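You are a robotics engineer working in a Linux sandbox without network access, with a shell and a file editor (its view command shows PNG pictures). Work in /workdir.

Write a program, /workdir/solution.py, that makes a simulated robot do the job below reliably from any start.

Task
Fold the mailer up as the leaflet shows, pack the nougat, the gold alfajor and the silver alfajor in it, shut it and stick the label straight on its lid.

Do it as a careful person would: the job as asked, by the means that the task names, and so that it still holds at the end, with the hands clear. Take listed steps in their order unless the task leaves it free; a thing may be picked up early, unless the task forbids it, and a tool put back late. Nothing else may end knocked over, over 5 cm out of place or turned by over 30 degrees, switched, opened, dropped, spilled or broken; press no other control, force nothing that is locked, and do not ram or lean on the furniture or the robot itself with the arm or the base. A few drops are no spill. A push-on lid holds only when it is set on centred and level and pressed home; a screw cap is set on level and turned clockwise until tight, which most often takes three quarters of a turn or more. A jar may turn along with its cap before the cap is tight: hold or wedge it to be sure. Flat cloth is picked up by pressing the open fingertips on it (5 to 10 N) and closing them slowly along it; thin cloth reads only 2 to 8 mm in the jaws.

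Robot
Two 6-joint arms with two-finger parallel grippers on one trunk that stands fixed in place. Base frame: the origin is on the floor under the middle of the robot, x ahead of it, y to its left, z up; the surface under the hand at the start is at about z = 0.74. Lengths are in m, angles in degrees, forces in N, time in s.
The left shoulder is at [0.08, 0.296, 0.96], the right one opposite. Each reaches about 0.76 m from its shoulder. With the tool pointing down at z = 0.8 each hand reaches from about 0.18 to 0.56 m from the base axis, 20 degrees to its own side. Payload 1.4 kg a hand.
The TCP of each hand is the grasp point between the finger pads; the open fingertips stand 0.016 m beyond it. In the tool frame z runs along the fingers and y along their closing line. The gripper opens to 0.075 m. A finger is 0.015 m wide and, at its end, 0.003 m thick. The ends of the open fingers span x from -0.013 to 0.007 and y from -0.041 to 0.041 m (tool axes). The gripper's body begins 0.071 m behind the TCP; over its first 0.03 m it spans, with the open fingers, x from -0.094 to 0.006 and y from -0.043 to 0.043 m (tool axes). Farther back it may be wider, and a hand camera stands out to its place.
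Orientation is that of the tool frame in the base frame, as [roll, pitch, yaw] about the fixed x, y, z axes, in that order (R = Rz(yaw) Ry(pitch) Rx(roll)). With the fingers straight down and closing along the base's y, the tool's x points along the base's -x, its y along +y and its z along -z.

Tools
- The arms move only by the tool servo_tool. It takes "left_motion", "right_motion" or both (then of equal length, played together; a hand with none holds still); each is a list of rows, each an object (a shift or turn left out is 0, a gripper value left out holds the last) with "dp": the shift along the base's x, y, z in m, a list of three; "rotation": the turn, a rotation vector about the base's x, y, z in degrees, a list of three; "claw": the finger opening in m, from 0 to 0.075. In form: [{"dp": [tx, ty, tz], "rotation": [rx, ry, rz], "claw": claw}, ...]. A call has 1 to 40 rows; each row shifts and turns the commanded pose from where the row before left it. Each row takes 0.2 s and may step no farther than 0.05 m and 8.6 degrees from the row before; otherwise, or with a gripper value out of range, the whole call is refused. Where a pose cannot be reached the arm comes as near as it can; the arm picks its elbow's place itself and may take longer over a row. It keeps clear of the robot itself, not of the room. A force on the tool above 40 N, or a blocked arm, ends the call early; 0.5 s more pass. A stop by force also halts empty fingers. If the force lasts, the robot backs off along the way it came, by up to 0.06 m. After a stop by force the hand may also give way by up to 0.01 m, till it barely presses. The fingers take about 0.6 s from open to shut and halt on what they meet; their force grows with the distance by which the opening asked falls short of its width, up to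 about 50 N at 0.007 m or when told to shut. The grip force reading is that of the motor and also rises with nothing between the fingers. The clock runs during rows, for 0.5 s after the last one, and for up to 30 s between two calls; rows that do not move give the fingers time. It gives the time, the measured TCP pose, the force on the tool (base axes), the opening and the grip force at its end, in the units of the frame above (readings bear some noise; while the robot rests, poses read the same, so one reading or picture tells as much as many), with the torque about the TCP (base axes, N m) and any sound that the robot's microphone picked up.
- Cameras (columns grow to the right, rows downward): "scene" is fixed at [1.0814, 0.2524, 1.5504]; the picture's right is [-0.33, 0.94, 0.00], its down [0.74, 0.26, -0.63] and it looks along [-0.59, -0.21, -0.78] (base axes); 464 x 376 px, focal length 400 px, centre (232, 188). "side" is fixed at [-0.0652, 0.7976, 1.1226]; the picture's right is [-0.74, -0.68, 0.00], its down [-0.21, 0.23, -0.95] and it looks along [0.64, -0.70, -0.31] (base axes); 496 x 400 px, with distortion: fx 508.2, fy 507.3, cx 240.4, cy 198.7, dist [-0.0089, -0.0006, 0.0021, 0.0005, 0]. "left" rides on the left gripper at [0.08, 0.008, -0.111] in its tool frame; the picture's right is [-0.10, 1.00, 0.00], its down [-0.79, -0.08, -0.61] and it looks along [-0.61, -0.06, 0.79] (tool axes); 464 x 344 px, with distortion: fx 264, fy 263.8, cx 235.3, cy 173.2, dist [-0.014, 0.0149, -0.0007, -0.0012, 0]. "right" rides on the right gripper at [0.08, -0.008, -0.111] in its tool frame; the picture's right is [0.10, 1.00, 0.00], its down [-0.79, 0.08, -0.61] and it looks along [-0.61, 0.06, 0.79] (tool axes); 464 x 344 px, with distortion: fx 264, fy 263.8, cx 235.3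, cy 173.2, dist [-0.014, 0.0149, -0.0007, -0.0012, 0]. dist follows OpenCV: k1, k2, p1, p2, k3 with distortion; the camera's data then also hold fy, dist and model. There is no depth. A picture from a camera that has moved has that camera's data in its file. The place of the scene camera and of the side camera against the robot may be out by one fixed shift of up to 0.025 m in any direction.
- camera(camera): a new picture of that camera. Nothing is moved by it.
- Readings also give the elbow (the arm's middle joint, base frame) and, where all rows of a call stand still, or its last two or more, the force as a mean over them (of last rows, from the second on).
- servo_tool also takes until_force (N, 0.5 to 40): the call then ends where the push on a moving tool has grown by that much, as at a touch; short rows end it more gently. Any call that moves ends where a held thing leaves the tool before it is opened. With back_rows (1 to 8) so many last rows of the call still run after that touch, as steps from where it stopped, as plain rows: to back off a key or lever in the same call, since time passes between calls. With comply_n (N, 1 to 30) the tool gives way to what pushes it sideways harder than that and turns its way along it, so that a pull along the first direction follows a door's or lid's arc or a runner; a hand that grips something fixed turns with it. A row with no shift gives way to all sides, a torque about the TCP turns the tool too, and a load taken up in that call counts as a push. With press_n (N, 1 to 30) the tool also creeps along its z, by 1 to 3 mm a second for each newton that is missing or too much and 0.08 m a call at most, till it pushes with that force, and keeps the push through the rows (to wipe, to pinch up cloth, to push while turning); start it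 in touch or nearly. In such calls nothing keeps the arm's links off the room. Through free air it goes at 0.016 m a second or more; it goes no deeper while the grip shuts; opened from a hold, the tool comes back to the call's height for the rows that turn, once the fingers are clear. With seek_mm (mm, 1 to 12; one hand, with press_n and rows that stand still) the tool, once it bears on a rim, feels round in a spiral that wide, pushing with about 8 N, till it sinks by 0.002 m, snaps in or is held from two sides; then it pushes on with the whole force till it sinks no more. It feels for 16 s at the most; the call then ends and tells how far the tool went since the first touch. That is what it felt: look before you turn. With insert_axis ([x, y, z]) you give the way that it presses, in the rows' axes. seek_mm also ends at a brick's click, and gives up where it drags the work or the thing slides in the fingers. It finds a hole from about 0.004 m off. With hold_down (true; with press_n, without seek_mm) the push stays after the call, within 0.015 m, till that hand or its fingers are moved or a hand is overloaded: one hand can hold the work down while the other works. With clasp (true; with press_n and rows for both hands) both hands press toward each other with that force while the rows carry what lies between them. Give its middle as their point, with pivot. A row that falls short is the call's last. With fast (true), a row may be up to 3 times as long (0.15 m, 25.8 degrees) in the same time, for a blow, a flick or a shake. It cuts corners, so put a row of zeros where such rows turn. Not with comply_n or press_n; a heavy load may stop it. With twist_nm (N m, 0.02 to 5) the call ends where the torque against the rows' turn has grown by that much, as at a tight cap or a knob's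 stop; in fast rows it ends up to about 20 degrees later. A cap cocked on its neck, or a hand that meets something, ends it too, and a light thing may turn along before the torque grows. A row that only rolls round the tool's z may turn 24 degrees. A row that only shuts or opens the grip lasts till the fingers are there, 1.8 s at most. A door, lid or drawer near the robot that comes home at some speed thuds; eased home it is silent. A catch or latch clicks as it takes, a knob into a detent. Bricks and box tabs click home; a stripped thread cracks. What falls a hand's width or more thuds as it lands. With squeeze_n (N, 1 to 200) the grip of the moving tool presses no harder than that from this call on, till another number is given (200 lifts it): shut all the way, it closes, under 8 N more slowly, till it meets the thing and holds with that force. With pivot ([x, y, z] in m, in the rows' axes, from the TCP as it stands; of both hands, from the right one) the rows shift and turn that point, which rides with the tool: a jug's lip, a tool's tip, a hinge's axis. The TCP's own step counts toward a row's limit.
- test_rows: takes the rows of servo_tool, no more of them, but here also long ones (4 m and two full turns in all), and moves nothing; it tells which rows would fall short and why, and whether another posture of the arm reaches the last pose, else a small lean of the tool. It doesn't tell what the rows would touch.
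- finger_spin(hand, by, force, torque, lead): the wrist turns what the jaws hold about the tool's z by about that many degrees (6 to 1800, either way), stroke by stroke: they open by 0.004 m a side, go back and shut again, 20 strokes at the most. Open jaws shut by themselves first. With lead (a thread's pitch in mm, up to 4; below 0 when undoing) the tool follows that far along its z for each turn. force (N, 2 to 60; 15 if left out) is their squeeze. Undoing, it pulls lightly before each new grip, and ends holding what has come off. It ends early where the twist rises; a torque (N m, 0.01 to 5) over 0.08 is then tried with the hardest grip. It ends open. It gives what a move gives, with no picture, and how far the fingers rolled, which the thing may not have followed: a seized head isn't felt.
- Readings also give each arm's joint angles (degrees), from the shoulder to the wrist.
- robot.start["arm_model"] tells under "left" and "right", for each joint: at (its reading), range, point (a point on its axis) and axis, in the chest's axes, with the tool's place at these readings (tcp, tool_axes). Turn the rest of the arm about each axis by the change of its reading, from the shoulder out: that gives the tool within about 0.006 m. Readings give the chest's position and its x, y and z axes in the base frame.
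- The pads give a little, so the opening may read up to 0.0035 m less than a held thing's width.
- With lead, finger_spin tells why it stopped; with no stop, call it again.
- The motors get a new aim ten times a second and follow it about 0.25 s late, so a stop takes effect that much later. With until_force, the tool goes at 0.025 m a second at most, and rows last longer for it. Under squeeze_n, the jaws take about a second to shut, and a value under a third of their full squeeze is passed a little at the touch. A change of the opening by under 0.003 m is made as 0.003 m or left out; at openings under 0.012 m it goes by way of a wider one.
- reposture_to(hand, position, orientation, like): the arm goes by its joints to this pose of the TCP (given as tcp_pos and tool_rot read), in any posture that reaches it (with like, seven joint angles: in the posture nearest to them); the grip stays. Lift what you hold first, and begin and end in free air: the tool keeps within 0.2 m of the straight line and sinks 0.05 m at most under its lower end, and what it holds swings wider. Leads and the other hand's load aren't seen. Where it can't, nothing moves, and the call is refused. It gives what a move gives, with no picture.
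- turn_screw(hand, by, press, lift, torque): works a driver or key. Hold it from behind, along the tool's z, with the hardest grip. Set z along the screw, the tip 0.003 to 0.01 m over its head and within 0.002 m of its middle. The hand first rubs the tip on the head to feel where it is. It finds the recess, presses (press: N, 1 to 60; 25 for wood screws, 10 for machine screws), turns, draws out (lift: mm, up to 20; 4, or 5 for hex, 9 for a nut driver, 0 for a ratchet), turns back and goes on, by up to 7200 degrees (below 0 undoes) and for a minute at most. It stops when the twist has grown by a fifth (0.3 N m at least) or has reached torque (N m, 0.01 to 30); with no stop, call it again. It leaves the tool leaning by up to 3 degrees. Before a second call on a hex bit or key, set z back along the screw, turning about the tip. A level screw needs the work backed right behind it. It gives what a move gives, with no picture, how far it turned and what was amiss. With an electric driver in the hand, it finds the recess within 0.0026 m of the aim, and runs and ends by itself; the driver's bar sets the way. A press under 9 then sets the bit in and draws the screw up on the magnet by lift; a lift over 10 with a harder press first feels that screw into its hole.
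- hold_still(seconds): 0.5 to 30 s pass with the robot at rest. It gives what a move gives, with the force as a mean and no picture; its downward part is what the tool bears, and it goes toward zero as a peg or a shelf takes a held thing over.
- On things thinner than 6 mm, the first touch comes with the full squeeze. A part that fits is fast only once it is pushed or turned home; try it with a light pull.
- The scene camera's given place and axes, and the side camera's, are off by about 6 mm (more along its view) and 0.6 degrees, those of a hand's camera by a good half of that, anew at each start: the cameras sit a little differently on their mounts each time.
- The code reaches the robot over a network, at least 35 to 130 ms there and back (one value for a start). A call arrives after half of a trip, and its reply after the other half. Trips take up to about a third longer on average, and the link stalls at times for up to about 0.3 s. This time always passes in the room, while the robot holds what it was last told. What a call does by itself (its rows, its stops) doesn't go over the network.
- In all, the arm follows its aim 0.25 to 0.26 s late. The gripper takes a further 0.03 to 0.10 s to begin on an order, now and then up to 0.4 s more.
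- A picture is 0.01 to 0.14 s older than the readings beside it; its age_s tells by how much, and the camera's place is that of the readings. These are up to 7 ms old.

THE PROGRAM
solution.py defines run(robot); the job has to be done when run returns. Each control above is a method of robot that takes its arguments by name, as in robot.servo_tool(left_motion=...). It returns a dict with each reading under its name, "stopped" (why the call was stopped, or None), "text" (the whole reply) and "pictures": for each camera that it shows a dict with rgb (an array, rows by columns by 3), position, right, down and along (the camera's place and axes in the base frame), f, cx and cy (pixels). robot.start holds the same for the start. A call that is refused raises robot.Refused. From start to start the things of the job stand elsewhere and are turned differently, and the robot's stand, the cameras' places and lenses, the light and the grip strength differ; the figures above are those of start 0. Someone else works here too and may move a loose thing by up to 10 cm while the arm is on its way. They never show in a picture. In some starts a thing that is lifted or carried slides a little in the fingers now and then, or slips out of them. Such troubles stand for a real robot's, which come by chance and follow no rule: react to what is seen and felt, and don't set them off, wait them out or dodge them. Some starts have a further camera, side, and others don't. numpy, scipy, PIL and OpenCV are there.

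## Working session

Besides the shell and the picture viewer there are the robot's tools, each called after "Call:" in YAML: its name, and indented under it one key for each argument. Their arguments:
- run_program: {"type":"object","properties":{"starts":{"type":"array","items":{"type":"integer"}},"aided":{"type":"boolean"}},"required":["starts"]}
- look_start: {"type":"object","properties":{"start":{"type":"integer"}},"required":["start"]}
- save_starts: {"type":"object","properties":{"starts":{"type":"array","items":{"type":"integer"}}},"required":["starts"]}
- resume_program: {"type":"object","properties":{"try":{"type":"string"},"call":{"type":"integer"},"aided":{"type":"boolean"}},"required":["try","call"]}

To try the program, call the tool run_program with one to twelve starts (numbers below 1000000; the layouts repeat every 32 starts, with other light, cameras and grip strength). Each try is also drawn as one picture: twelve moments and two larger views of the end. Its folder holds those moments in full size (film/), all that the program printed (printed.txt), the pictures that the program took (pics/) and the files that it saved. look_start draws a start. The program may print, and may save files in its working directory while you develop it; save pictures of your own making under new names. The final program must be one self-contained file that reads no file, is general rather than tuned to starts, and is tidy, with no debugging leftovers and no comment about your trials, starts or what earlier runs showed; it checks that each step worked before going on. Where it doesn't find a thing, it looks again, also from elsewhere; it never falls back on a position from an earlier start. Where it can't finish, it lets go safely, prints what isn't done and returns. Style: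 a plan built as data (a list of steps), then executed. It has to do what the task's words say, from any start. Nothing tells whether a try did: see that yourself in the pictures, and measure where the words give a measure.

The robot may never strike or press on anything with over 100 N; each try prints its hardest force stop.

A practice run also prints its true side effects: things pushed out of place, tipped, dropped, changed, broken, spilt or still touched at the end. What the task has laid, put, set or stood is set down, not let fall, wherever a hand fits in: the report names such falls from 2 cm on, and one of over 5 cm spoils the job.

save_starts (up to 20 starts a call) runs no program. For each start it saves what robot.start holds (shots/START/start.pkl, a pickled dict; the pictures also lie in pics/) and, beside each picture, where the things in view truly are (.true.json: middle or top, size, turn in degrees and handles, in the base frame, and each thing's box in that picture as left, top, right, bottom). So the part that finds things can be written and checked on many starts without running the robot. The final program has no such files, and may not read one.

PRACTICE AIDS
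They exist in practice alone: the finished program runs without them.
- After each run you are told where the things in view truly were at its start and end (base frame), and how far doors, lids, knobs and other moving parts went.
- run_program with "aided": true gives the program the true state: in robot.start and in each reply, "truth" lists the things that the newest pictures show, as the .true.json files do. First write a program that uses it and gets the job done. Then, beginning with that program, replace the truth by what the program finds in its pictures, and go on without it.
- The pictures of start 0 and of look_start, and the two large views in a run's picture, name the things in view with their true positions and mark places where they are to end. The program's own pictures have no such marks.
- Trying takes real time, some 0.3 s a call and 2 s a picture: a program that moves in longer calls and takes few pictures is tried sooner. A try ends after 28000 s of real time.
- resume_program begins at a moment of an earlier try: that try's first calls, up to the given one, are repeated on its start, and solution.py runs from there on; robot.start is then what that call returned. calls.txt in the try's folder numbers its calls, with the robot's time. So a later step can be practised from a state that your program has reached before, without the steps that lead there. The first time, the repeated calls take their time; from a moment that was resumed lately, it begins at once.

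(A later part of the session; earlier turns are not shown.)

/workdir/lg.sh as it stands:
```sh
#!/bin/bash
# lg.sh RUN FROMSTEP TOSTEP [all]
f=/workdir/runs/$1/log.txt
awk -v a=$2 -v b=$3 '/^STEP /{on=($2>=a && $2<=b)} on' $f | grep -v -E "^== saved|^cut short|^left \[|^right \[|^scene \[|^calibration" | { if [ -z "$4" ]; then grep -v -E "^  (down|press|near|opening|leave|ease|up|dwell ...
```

```bash
cd /workdir; ./lg.sh 076_start205 39 45 all | grep -v "test_rows" | cut -c1-190 | head -70; echo ------; awk '/^STEP /{on=($2>=46)} on' runs/076_start215/log.txt | grep -v "^== saved\|^left \[\|^right \[\|^scene \[" | cut -c1-210 | head -90
```

```text
STEP 39 Move
shift 0.1 0.1 [ 0.42  0.01 -4.  ]
STEP 40 Keep
PLAN Keep  ['right'] worst 0.71 1 u=-0.00983 pitch=41.9 call 667
 L err 1.9 -1.7 -0.2
  around  r off[2 1 2] F[ 0.8 0.5 -0.3] M[0.437, -0.001] -5
  keep    r off[ 0 0 -2] F[-0.4 0.3 -9.3] M[0.437, -0.002] -5
  keep 0.0095 9.6
STEP 41 Shift
shift 0.1 0.1 [ 0.42  0.01 -4.  ]
STEP 42 Flap
PLAN Flap  ['left', 1] worst 0.60 1 u=0.28 v=0.045 aim=242 call 675
  relocating [(105, 140), (103, 230), (15, 118)]
 L err 1.0 4.4 -0.4
  around  l off[-6 -2 -1] F[-1.5 1.6 -0.1] M[0.437, -0.002] -5
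  shut    l off[-4 -1 -2] F[-0.7 1. -0.1] flap-2 M[0.437, -0.001] -5
  opening 0.002
  fold    l off[-7 -1 5] F[ 0.4 0.4 -1.7] lid-3 flap93 M[0.437, -0.001] -5
  dwell   l off[-6 -1 5] F[ 0.4 0.5 -1.6] lid-3 flap94 M[0.437, -0.002] -5
  ease    l off[-4 -1 1] F[-0.4 0.7 -0.6] flap52 M[0.437, -0.002] -5
  leave   l off[-5 -3 -1] F[-0.3 1.5 0. ] flap52 M[0.437, -0.002] -5
 L err -0.7 -0.7 0.8 flap 55/52
STEP 43 Release
  release r off[ 1 -1 -2] F[-0.5 0.2 1.6] lid-2 flap44 M[0.437, -0.002] -5
 L err -0.3 -0.4 -0.3 lid -1/-2 flap 47/44
STEP 44 Move
shift 0.1 0.1 [ 0.42  0.01 -4.  ]
STEP 45 Wings
PLAN Wings  [] worst 0.25 1 left u=0.191 left aim=115 right u=0.191 right aim=115 call 697
 L err -1.1 -0.3 0.1 flap 47/?
  around  l off[-6 -1 -2] F[0. 0.1 0.3] r off[ 1 -2 0] F[-0.1 0.8 -0.5] Llidw-2 lid-1 M[0.439, -0.006] -8
  shut    l off[-6 0 -3] F[-0.2 0.1 0.1] r off[ 1 -2 0] F[-0.  0.7 -0.5] Llidw-1 lid-1 Rlidw-1 M[0.442, -0.008] -6
  opening [0.0, 0.002]
 L err -0.2 0.9 -0.1 lid -3/? flap 47/?
PLAN Wings  [] worst 0.25 1 left u=0.191 left aim=115 right u=0.191 right aim=115 call 711
 L err -0.8 -0.6 0.3 lid -3/? flap 47/? Lo 94/90
  around  l off[-6 -1 -1] F[ 0.3 0. -0. ] r off[ 2 -1 2] F[-0.1 0.7 -0.5] Llidw-2 lid-1 Rlidw-1 M[0.445, -0.01] -9
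  shut    l off[-5 -1 -3] F[0. 0.3 0.1] r off[ 2 -1 1] F[-0.6 0.3 -0.3] Llidw-1 lid-2 Rlidw-1 M[0.448, -0.012] -7
  opening [0.0, 0.002]
 L err -1.0 3.0 -0.0 lid -5/? flap 47/? Lo 94/90 Llidw 9/-1 Rt 86/88
PLAN Wings  [] worst 0.25 1 left u=0.191 left aim=115 right u=0.191 right aim=115 call 725
 L err -0.7 3.6 0.1 lid -5/? flap 47/? Lo 94/90 Llidw 5/-1 Rt 85/88
  around  l off[-5 -1 -3] F[-0.3 0.2 0. ] r off[ 1 -2 2] F[-0.1 0.9 -0.7] Llidw-2 lid-1 Rlidw-2 M[0.451, -0.017] -11
  shut    l off[-5 -2 -3] F[-0.3 0.4 0.2] r off[ 0 -2 0] F[-0.4 0.7 -0.6] Llidw-1 lid-4 Rlidw-1 M[0.454, -0.019] -9
  opening [0.0, 0.002]
 L err -0.4 1.3 -0.1 lid -5/-1 flap 47/? Llidw 4/-1 Rt 86/88 Rlidw 3/-1
UNFINISHED 45 the step Wings did not work
STEP 44 Move
 L err -0.8 -0.1 -0.8 flap 46/? Rt 86/88 Rlidw 1/-1
shift 2.3 0.1 [ 0.42  0.01 -4.  ]
STEP 45 Wings
PLAN Wings  [] worst 0.25 1 left u=0.191 left aim=117 right u=0.191 right aim=114 call 746
 L err -1.4 -1.6 0.1 flap 46/? Lo 94/90 Rt 85/88
  around  l off[-6 -1 -2] F[ 0.2 0.1 -0.1] r off[ 2 -2 1] F[-0.2 0.8 -0.5] Llidw-3 lid-2 Rlidw-1 M[0.456, -0.019] -11
  shut    l off[-6 -1 -4] F[-0.5 0.2 -0.1] r off[ 0 -1 1] F[-0.1 0.5 -0.4] Llidw-1 Rlidw-1 M[0.458, -0.02] -9
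  opening [0.0, 0.002]
 L err -1.1 -1.1 0.2 flap 47/? Rt 84/88 Rlidw -2/-1
PLAN Wings  [] worst 0.45 1 left u=0.189 left aim=120 right u=0.191 right aim=115 call 760
 L err -1.0 -1.6 0.7 flap 47/? Lo 95/90 Rt 83/88 Rlidw -1/-1
  around  l off[-7 -1 -1] F[ 0.1 -0.3 -0.3] r off[ 1 -2 0] F[-0.3 0.7 -0.8] Llidw-4 lid-2 Rlidw-1 M[0.46, -0.019] -11
  shut    l off[-6 -1 -4] F[-0.5 0.3 0. ] r off[-2 -2 0] F[ 0.5 0.9 -0.8] Llidw-1 Rlidw-2 M[0.461, -0.019] -11
  opening [0.0, 0.0022]
 L err 2.3 0.1 3.5 flap 47/? Lo 95/90 Llidw -7/-1 Rt 82/88 Rlidw 8/-1
PLAN Wings  [] worst 1.83 1 left u=0.185 left aim=126 right u=0.191 right aim=115 call 774
  key start ['left', 'right'] [(1.83, 3), (0.0, 0), (0.0, 0), (0.0, 0), (0.0, 0), (0.0, 0), (0.0, 0)] []
PLAN Wings  [] worst 1.83 1 left u=0.185 left aim=126 right u=0.191 right aim=116 call 774
  key start ['left', 'right'] [(1.83, 3), (0.0, 0), (0.0, 0), (0.0, 0), (0.0, 0), (0.0, 0), (0.0, 0)] []
UNFINISHED 45 the hands cannot get at it
STEP 44 Move
 L err -2.3 -1.3 -0.4 flap 46/? Llidw -3/? Rt 82/88 Rlidw 6/-1
------
STEP 46 Move
shift 1.0 0.5 [ 0.45  0.01 -4.  ]
STEP 47 Enter
PLAN Enter  [] cost 7.87 worst 1.17 1 left aim=110 right aim=105 call 601
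  key leave ['left', 'right'] [(0.0, 0), (0.0, 0), (0.0, 0), (0.0, 0), (0.0, 0), (1.17, 56), (0.0, 0)] ['r:label feeder']
   [602 test_rows] every row is in reach
   [604 test_rows] every row is in reach
  look [(228, 244), (108, 134), (67, 126)] err -0.8 -3.4 -0.6 lid 5/? flap 48/? Llidw 55/54 Rlidw 62/64
  near    l off[ 0 2 -2] F[ 0.5 -0.6 0. ] r off[-1 -1 1] F[ 0.3 0.5 -0.3] Llidw54 lid6 Rlidw64 flap47 M[0.469, -0.006, 0.741] -1
  fold    l off[-4 -3 2] F[ 0.4 -1. -0.2] r off[-3 2 2] F[ 0.3 1.2 -0.3] Llidw110 lid5 Rlidw104 flap47 M[0.47, -0.007, 0.742] -1
  look [(160, 194), (82, 126), (54, 115)] err -0.8 -3.9 -0.1 lid 5/5 flap 50/47 Llidw 108/110 Rlidw 103/104
  lower   l off[-2 -3 1] F[-1.1 -0. -0.3] r off[-5 3 2] F[-0.5 0.5 -1.1] Llidw116 lid54 Rlidw111 M[0.469, -0.006, 0.741] 0
  dwell   l off[-3 -3 0] F[-1.7 0.4 -0.3] r off[-5 3 1] F[-1.  0. -1.2] Llidw116 lid54 Rlidw111 M[0.469, -0.006, 0.741] 0
  leave   l off[ 0 0 -1] F[-0.1 0. -0. ] r off[-3 0 0] F[ 0.6 0.6 -0.2] Llidw88 Rlidw88 M[0.47, -0.006, 0.741] 0
  look [(254, 269), (117, 139), (62, 127)] err -0.7 -2.0 -0.7 lid 34/? flap 46/? Llidw 87/88 Rlidw 88/88
STEP 48 Tuck
PLAN Tuck  ['left', 'right'] cost 2.89 worst 0.72 2 v=-0.0157 lean=31.1 pitch=12.3 heading=28 call 619
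   [620 test_rows] every row is in reach
   [622 test_rows] every row is in reach
  look [(269, 284), (60, 109), (167, 221)] err -0.6 -0.8 -0.5 lid 35/35 flap 47/47 Llidw 87/88 Rlidw 87/88
  near    r off[-9 0 -5] F[ 0.3 -0.1 -1.5] Llidw88 lid35 Rlidw89 flap47 M[0.47, -0.006, 0.741] 0
  hold    r off[ 1 0 -3] F[ -1.7  0.6 -11.6] l off[-1 0 0] F[-0.2 0.2 -0.1] Llidw88 lid47 Rlidw88 flap47 M[0.47, -0.006, 0.741] 0
  sweep   l off[-6 0 -1] F[ 0.8 0.1 -0.2] r off[ 1 0 -4] F[ -1.7  0.4 -11.2] Llidw88 lid48 Rlidw88 flap49 M[0.47, -0.006, 0.741] 0
  sweep   l off[-1 2 -1] F[ 2.5 -0.3 0.1] r off[ 2 -1 -4] F[ -1.7  0.6 -11.9] Llidw88 lid45 Rlidw88 flap70 M[0.47, -0.006, 0.741] 0
  sweep   l off[ 2 3 -2] F[ 2.8 -0.1 0.2] r off[ 2 -1 -4] F[ -1.8  0.4 -11.8] Llidw88 lid41 Rlidw88 flap91 M[0.47, -0.006, 0.741] 0
  sweep   l off[ 3 3 -2] F[ 2.9 -0.1 0.7] r off[ 2 -1 -4] F[ -1.6  0.4 -11.7] Llidw88 lid38 Rlidw88 flap105 M[0.47, -0.006, 0.741] 0
  sweep   l off[-9 3 -5] F[ 5.1 -0.2 0.3] r off[ 1 0 -3] F[ -2.  0.3 -12.2] Llidw88 lid38 Rlidw88 flap112 M[0.47, -0.006, 0.741] 0
  settled l off[-8 3 -5] F[ 2.8 -0.6 0.4] r off[ 1 -1 -3] F[ -2.  0.4 -12.1] Llidw88 lid38 Rlidw88 flap113 M[0.47, -0.006, 0.741] 0
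  dipped  l off[14 0 7] F[ 0.7 -0.4 0.2] r off[ 1 -1 -3] F[ -2.  0.4 -12. ] Llidw88 lid40 Rlidw88 flap131 M[0.47, -0.006, 0.741] 0
  enter   l off[ 2 3 -3] F[0.6 0.1 2.6] r off[ 0 -1 -3] F[ -2.1  0.9 -15.3] Llidw89 lid65 Rlidw89 flap121 M[0.47, -0.006, 0.741] 0
  out     l off[ 1 1 -1] F[-0.4 0.1 0.5] r off[-1 0 -4] F[ -2.  0.8 -14.1] Llidw89 lid66 Rlidw89 flap106 M[0.47, -0.006, 0.741] 0
  look [(257, 264), (77, 113), (108, 168)] err -1.0 -1.0 -0.4 lid 66/66 flap 104/106 Llidw 87/89 Rlidw 86/89
  shut    r off[-1 -2 -4] F[ -0.2  0.2 -13.4] Llidw89 lid91 Rlidw89 flap89 M[0.47, -0.006, 0.741] 0
  dwell   r off[-1 -2 -5] F[ -0.4  0.4 -13.3] Llidw89 lid92 Rlidw89 flap88 M[0.47, -0.006, 0.741] -1
  leave   r off[0 0 0] F[-0.4 -0.4 -1.3] lid92 Rlidw89 flap88 M[0.47, -0.006, 0.741] -1
  look [(296, 314), (117, 140), (187, 229)] err 0.5 -0.8 -0.3 lid 87/92 Llidw 87/? Rlidw 86/89
STEP 49 Inspect
PLAN Inspect  ['right'] cost 0.00 worst 0.00 1 heading=-32.5 pitch=9.9 roll=-0.0827 call 651
   [652 test_rows] every row is in reach
   [654 test_rows] every row is in reach
  seek label 0.19 [ 0.311 -0.232] 37 err [45. 81.] -1
   [659 test_rows] every row is in reach
  seek label 0.26 [ 0.706 -0.062] 0 err [440. 251.] -38
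UNFINISHED 49 the label is not to be seen
STEP 49 Inspect
  look [(296, 326), (334, 347), (338, 355)] err -0.0 -0.8 0.1 lid 89/? flap 86/? Llidw 87/89 Rlidw 86/89
PLAN Inspect  ['right'] cost 0.00 worst 0.00 1 heading=-74.6 pitch=10 roll=0.0304 call 680
   [681 test_rows] every row is in reach
  seek label 0.19 [ 0.31  -0.233] 37 err [44. 79.] -1
   [686 test_rows] every row is in reach
  seek label 0.24 [ 0.706 -0.062] -0 err [440. 251.] -38
UNFINISHED 49 the label is not to be seen
STEP 49 Inspect
  look [(291, 327), (338, 348), (338, 356)] err -0.0 -0.9 0.1 lid 90/? flap 86/? Llidw 87/89 Rlidw 86/89
PLAN Inspect  ['right'] cost 0.00 worst 0.00 1 heading=-2.29 pitch=10 roll=-0.0711 call 707
   [708 test_rows] every row is in reach
  seek label 0.18 [ 0.311 -0.233] 37 err [45. 80.] -1
   [713 test_rows] every row is in reach
  seek label 0.25 [ 0.706 -0.062] -0 err [440. 251.] -38
UNFINISHED 49 the label is not to be seen
STEP 49 Inspect
  look [(290, 326), (331, 342), (338, 356)] err -0.0 -0.8 0.2 lid 90/? flap 86/? Llidw 87/89 Rlidw 86/89
PLAN Inspect  ['right'] cost 0.00 worst 0.00 1 heading=-30.6 pitch=9.88 roll=0.0121 call 734
   [735 test_rows] every row is in reach
  seek label 0.19 [ 0.311 -0.232] 37 err [45. 81.] -1
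   [740 test_rows] every row is in reach
  seek label 0.24 [ 0.706 -0.062] -0 err [440. 251.] -38
UNFINISHED 49 the label is not to be seen
   label {'centre': [0.276, -0.31, 0.74], 'size': [0.055, 0.085, 0.0], 'yaw': -52.0, 'tilt': 180, 'foot_top_z': [0.74, 0.741]} [0.0, 0.0]
```

```bash
cd /workdir; awk '/^STEP /{on=($2>=26 && $2<=45)} on' runs/076_start215/log.txt | grep "^STEP\|^PLAN\|key\|shift\|stopped\|UNFIN" | cut -c1-200; cat seq.py; cat /tmp/picat.py; ls runs/076_start215/pics | grep scene | tr '\n' ' ' | tail -c 900
```

```text
STEP 26 Release
STEP 27 Move
shift 0.7 1.0 [ 0.45  0.   -4.  ]
STEP 28 Drag
PLAN Pick nougat ['left'] cost 0.00 worst 0.00 1 turn=-59.5 pitch=34 call 402
STEP 29 Pick
PLAN Pick nougat ['left'] cost 0.00 worst 0.00 1 turn=-41 pitch=34 call 402
STEP 30 Put
PLAN Put nougat ['left'] cost 2.47 worst 0.74 1 heading=-0.063 pitch=37.1 roll=-10 call 416
   [418 servo_tool] stopped in row 19 (left hand): the held thing left the tool; the commanded pose is now the measured one
cut short stopped in row 19 (left hand): the held thing left the tool; the commanded pose is now the measured one []
UNFINISHED 30 the nougat slips from the fingers
STEP 27 Move
shift 0.6 0.5 [ 0.45  0.01 -4.  ]
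STEP 28 Drag
PLAN Pick nougat ['left'] cost 0.00 worst 0.00 1 turn=-45.9 pitch=34 call 446
STEP 29 Pick
PLAN Pick nougat ['left'] cost 0.00 worst 0.00 1 turn=-9.16 pitch=34 call 446
STEP 30 Put
PLAN Put nougat ['left'] cost 2.28 worst 0.72 1 heading=-1.24 pitch=38.3 roll=-10 call 458
STEP 31 Move
shift 0.7 0.5 [ 0.45  0.01 -4.  ]
STEP 32 Drag
PLAN Pick gold alfajor ['right'] cost 1.04 worst 0.64 1 turn=72.8 pitch=37.3 call 469
STEP 33 Pick
PLAN Pick gold alfajor ['right'] cost 1.04 worst 0.64 1 turn=72.9 pitch=37.4 call 469
   [480 servo_tool] stopped in row 6 (right hand): the force on the tool passed its limit at 40 N (the readings are from after the stop); the commanded pose is now the measured one
cut short stopped in row 6 (right hand): the force on the tool passed its limit at 40 N (the readings are from after the stop); the commanded pose is now the measured one []
PLAN Pick gold alfajor ['right'] cost 1.60 worst 0.68 1 turn=79.5 pitch=38 call 488
PLAN Pick gold alfajor ['right'] cost 1.60 worst 0.68 1 turn=79.3 pitch=38 call 503
STEP 34 Put
PLAN Put gold alfajor ['right'] cost 2.02 worst 0.69 1 heading=-0.231 pitch=36.3 roll=5.75 call 514
STEP 35 Move
shift 0.6 0.5 [ 0.45  0.01 -4.  ]
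STEP 36 Drag
PLAN Pick silver alfajor ['right'] cost 0.00 worst 0.00 1 turn=34.4 pitch=34 call 525
STEP 37 Pick
PLAN Pick silver alfajor ['right'] cost 0.00 worst 0.00 1 turn=27.9 pitch=34 call 525
STEP 38 Put
PLAN Put silver alfajor ['right'] cost 0.29 worst 0.21 1 heading=-2.88 pitch=40.2 roll=6 call 539
STEP 39 Move
shift 0.6 0.5 [ 0.45  0.01 -4.  ]
STEP 40 Keep
PLAN Keep  ['right'] cost 1.30 worst 0.65 1 u=-0.0108 pitch=41 call 550
STEP 41 Shift
shift 0.6 0.5 [ 0.45  0.01 -4.  ]
STEP 42 Flap
PLAN Flap  ['left', 1] cost 1.03 worst 0.25 1 u=0.282 v=0.0382 aim=232 call 558
STEP 43 Release
STEP 44 Move
shift 0.6 0.5 [ 0.45  0.01 -4.  ]
STEP 45 Wings
PLAN Wings  [] cost 2.96 worst 0.69 1 left u=0.191 left aim=114 right u=0.19 right aim=120 call 580
import sys,cv2,glob,numpy as np,os
run=sys.argv[1]; fs=sorted(glob.glob(f'/workdir/runs/{run}/pics/*.png'))
if ':' in sys.argv[2]:
    a,b=[int(x) if x else None for x in sys.argv[2].split(':')]; fs=[f for f in fs if len(sys.argv)<4 or any(k in f.split('/')[-1] for k in sys.argv[3].split(','))][a:b]
else: fs=[f for n in sys.argv[2].split(',') for f in fs if os.path.basename(f).startswith('%03d_'%int(n))]
ims=[]
for f in fs:
    im=cv2.resize(cv2.imread(f),(464,344)); cv2.putText(im,os.path.basename(f),(3,14),0,0.5,(0,255,255)); ims.append(im)
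while len(ims)%3: ims.append(ims[0]*0)
cv2.imwrite('/workdir/v/a.png',np.vstack([np.hstack(ims[i:i+3]) for i in range(0,len(ims),3)]))
import sys,glob,os,re
run=sys.argv[1]
calls=[int(l.split()[0]) for l in open(f'/workdir/runs/{run}/calls.txt') if l.strip().endswith('camera')]
pics=sorted(int(os.path.basename(p).split('_')[0]) for p in glob.glob(f'/workdir/runs/{run}/pics/*.png'))
pics=[p for p in pics if p>0]
out=[]
for c in map(int,sys.argv[2:]):
    k=max(i for i,x in enumerate(calls) if x<=c)
    out+=pics[k-2:k+1]
print(','.join(map(str,out)))
 489_scene.json 489_scene.png 502_scene.json 502_scene.png 519_scene.json 519_scene.png 534_scene.json 534_scene.png 545_scene.json 545_scene.png 556_scene.json 556_scene.png 570_scene.json 570_scene.png 581_scene.json 581_scene.png 589_scene.json 589_scene.png 600_scene.json 600_scene.png 606_scene.json 606_scene.png 613_scene.json 613_scene.png 627_scene.json 627_scene.png 634_scene.json 634_scene.png 639_scene.json 639_scene.png 645_scene.json 645_scene.png 652_scene.json 652_scene.png 671_scene.json 671_scene.png 677_scene.json 677_scene.png 684_scene.json 684_scene.png 689_scene.json 689_scene.png 706_scene.json 706_scene.png 711_scene.json 711_scene.png 716_scene.json 716_scene.png 733_scene.json 733_scene.png 738_scene.json 738_scene.png 743_scene.json 743_scene.png 760_scene.json 760_scene.png 765_scene.json 765_scene.png 770_scene.json 770_scene.png 787_scene.json 787_scene.png 
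```

```bash
cd /workdir; python3 seq.py 076_start215 456,472,489,502,519,545,556,581,589,600,606,613 2>&1; ls runs/076_start215/pics | grep scene.png | sed -n 45,62p | tr '\n' ' '
```

```text
418_scene.png 422_scene.png 428_scene.png 435_scene.png 455_scene.png 472_scene.png 477_scene.png 489_scene.png 502_scene.png 519_scene.png 534_scene.png 545_scene.png 556_scene.png 570_scene.png 581_scene.png 589_scene.png 600_scene.png 606_scene.png 
```

View /workdir/v/a.png

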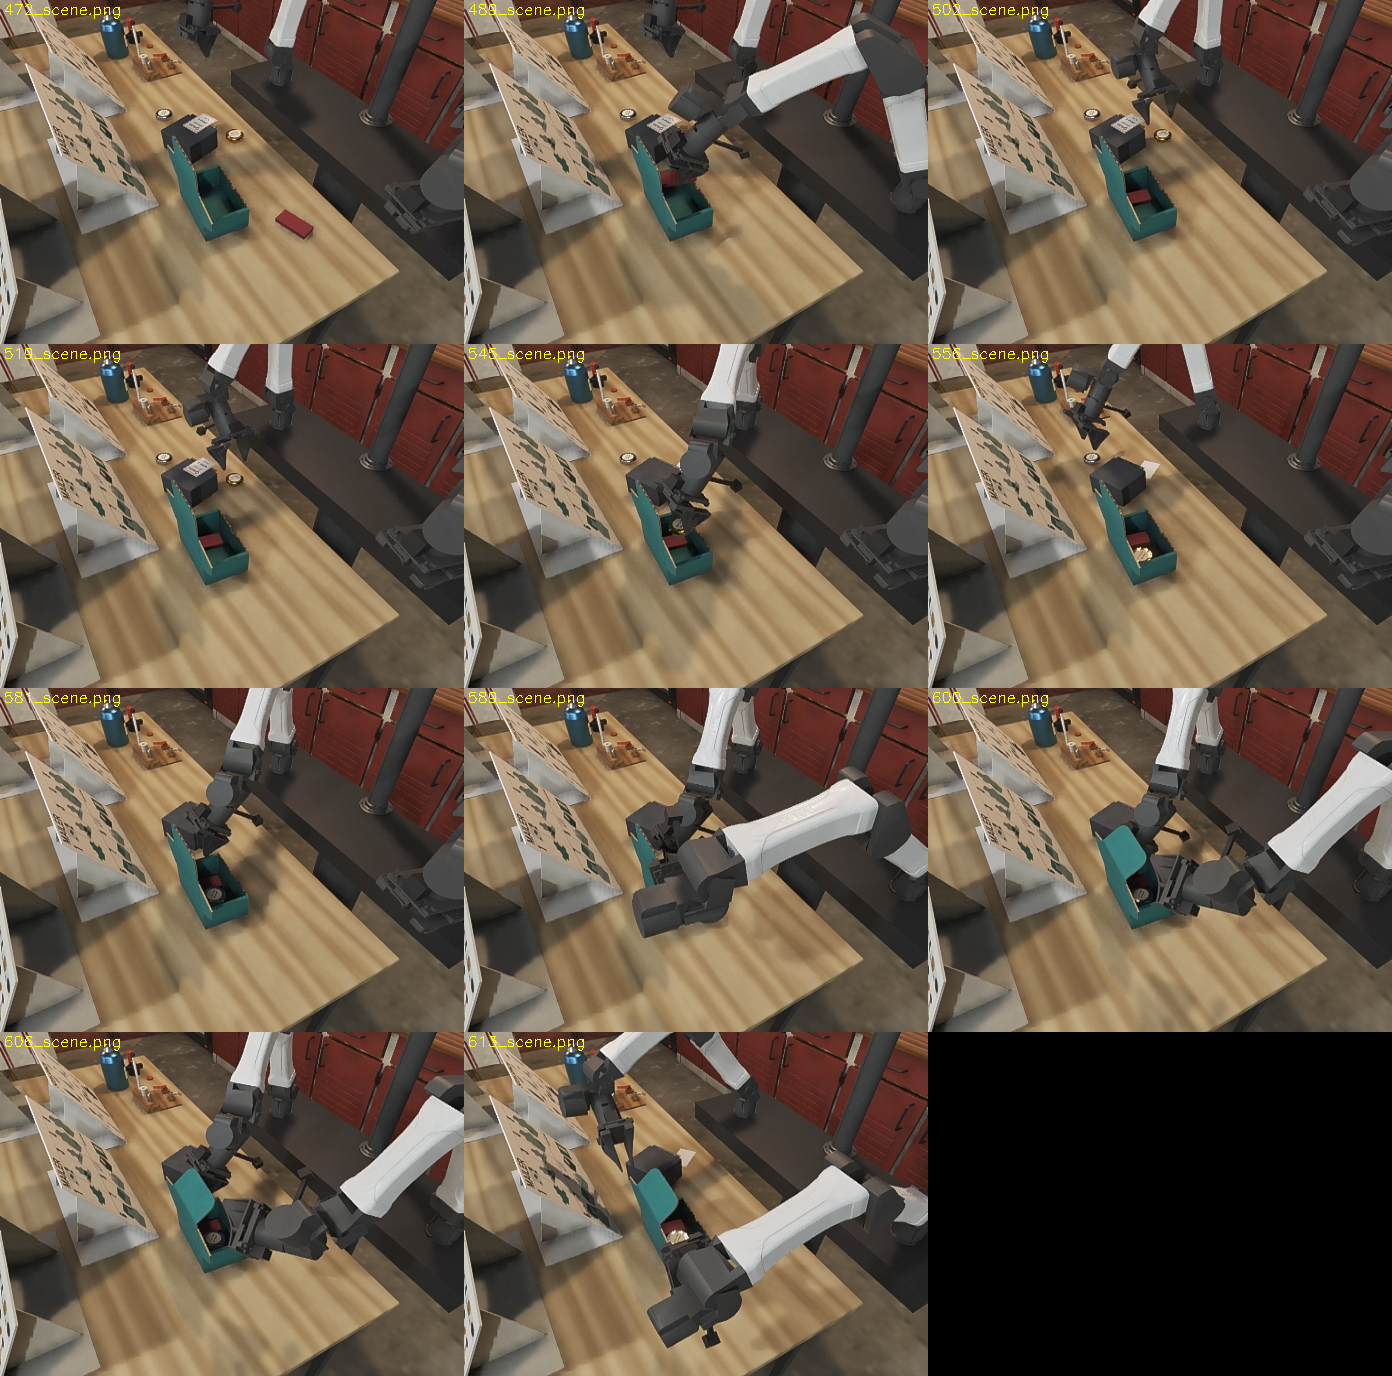

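```bash
cd /workdir; awk '/^STEP /{on=($2>=33 && $2<=34)} on' runs/076_start215/log.txt | grep -v "^== saved" | cut -c1-200; grep "seek label" runs/076_start215/log.txt | head -2; python3 seq.py 076_start215 519,520,521,534,535,536,545,546,547
```

```text
STEP 33 Pick
PLAN Pick gold alfajor ['right'] cost 1.04 worst 0.64 1 turn=72.9 pitch=37.4 call 469
   [470 test_rows] every row is in reach
   [472 test_rows] every row is in reach
  seek gold alfajor 0.58 [ 0.251 -0.233] 0 err [-6. -2.] 0
  near    r off[1 8 8] F[ 0.3 0.5 -6.9] Rlidw1 gold[0.266, -0.229, 0.749] M[0.462, 0.001, 0.741] -4
   [480 servo_tool] stopped in row 6 (right hand): the force on the tool passed its limit at 40 N (the readings are from after the stop); the commanded pose is now the measured one
cut short stopped in row 6 (right hand): the force on the tool passed its limit at 40 N (the readings are from after the stop); the commanded pose is now the measured one []
  felt [  1. -10.   8.] r off[0 1 1] F[-0.3 0.9 0.4] Rlidw1 gold[0.266, -0.229, 0.749] M[0.462, 0.001, 0.741] -4
  around  r off[ 1 24 14] F[ -1. -10.8 -8. ] Rlidw1 gold[0.266, -0.229, 0.749] M[0.462, 0.001, 0.741] -4
  opening 0.022 2.3
PLAN Pick gold alfajor ['right'] cost 1.60 worst 0.68 1 turn=79.5 pitch=38 call 488
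   [489 test_rows] every row is in reach
  seek gold alfajor 0.59 [ 0.251 -0.233] 0 err [-6. -2.] 0
  near    r off[-3 4 6] F[ 0.2 1.2 -5.7] Rlidw1 gold[0.266, -0.229, 0.749] M[0.462, 0.001, 0.741] -4
  felt [  2. -10.   8.] r off[-2 16 19] F[ 0.8  3.3 -20.6] Rlidw1 gold[0.266, -0.229, 0.749] M[0.462, 0.001, 0.741] -4
  around  r off[-5 21 10] F[ -0.3 -13.2  1.4] Rlidw1 gold[0.266, -0.229, 0.749] M[0.462, 0.001, 0.741] -4
  opening 0.0 7.5
PLAN Pick gold alfajor ['right'] cost 1.60 worst 0.68 1 turn=79.3 pitch=38 call 503
   [504 test_rows] every row is in reach
  seek gold alfajor 0.56 [ 0.238 -0.233] 0 err [-6. -2.] 0
  near    r off[2 0 1] F[-0.3 0.7 -1.3] Rlidw1 gold[0.253, -0.229, 0.749] M[0.462, 0.001, 0.741] -4
  felt [-0.  1. -1.] r off[-1 0 0] F[ 0.2 0.2 -3.1] Rlidw1 gold[0.253, -0.229, 0.749] M[0.462, 0.001, 0.741] -4
  around  r off[0 0 0] F[-0.1 -0. -0. ] Rlidw1 gold[0.253, -0.229, 0.749] M[0.462, 0.001, 0.741] -4
  opening 0.0546 2.1
  lift    r off[-1 -1 -2] F[-0.3 0.1 0.3] Rlidw1 gold[0.25, -0.232, 0.85] M[0.462, 0.001, 0.741] -4
STEP 34 Put
PLAN Put gold alfajor ['right'] cost 2.02 worst 0.69 1 heading=-0.231 pitch=36.3 roll=5.75 call 514
   [515 test_rows] every row is in reach
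  look [(288, 324), (221, 237), (145, 173)] err -0.4 -1.5 -0.6
  down    r off[-2 -2 -2] F[0.3 0.2 0.1]  gold[0.467, 0.02, 0.766] M[0.462, 0.001, 0.741] -4
  set     r off[ 0 -2 -1] F[-0.1 0.4 0.2]  gold[0.469, 0.019, 0.754] M[0.462, 0.001, 0.741] -4
  leave   r off[-1 -1 -2] F[-0.2 -0.2 0.2]  gold[0.469, 0.019, 0.752] M[0.462, 0.001, 0.741] -4
  seek label 0.78 [ 0.352 -0.275] 18 err [ 2. -4.] -1
  seek label 0.19 [ 0.311 -0.232] 37 err [45. 81.] -1
```

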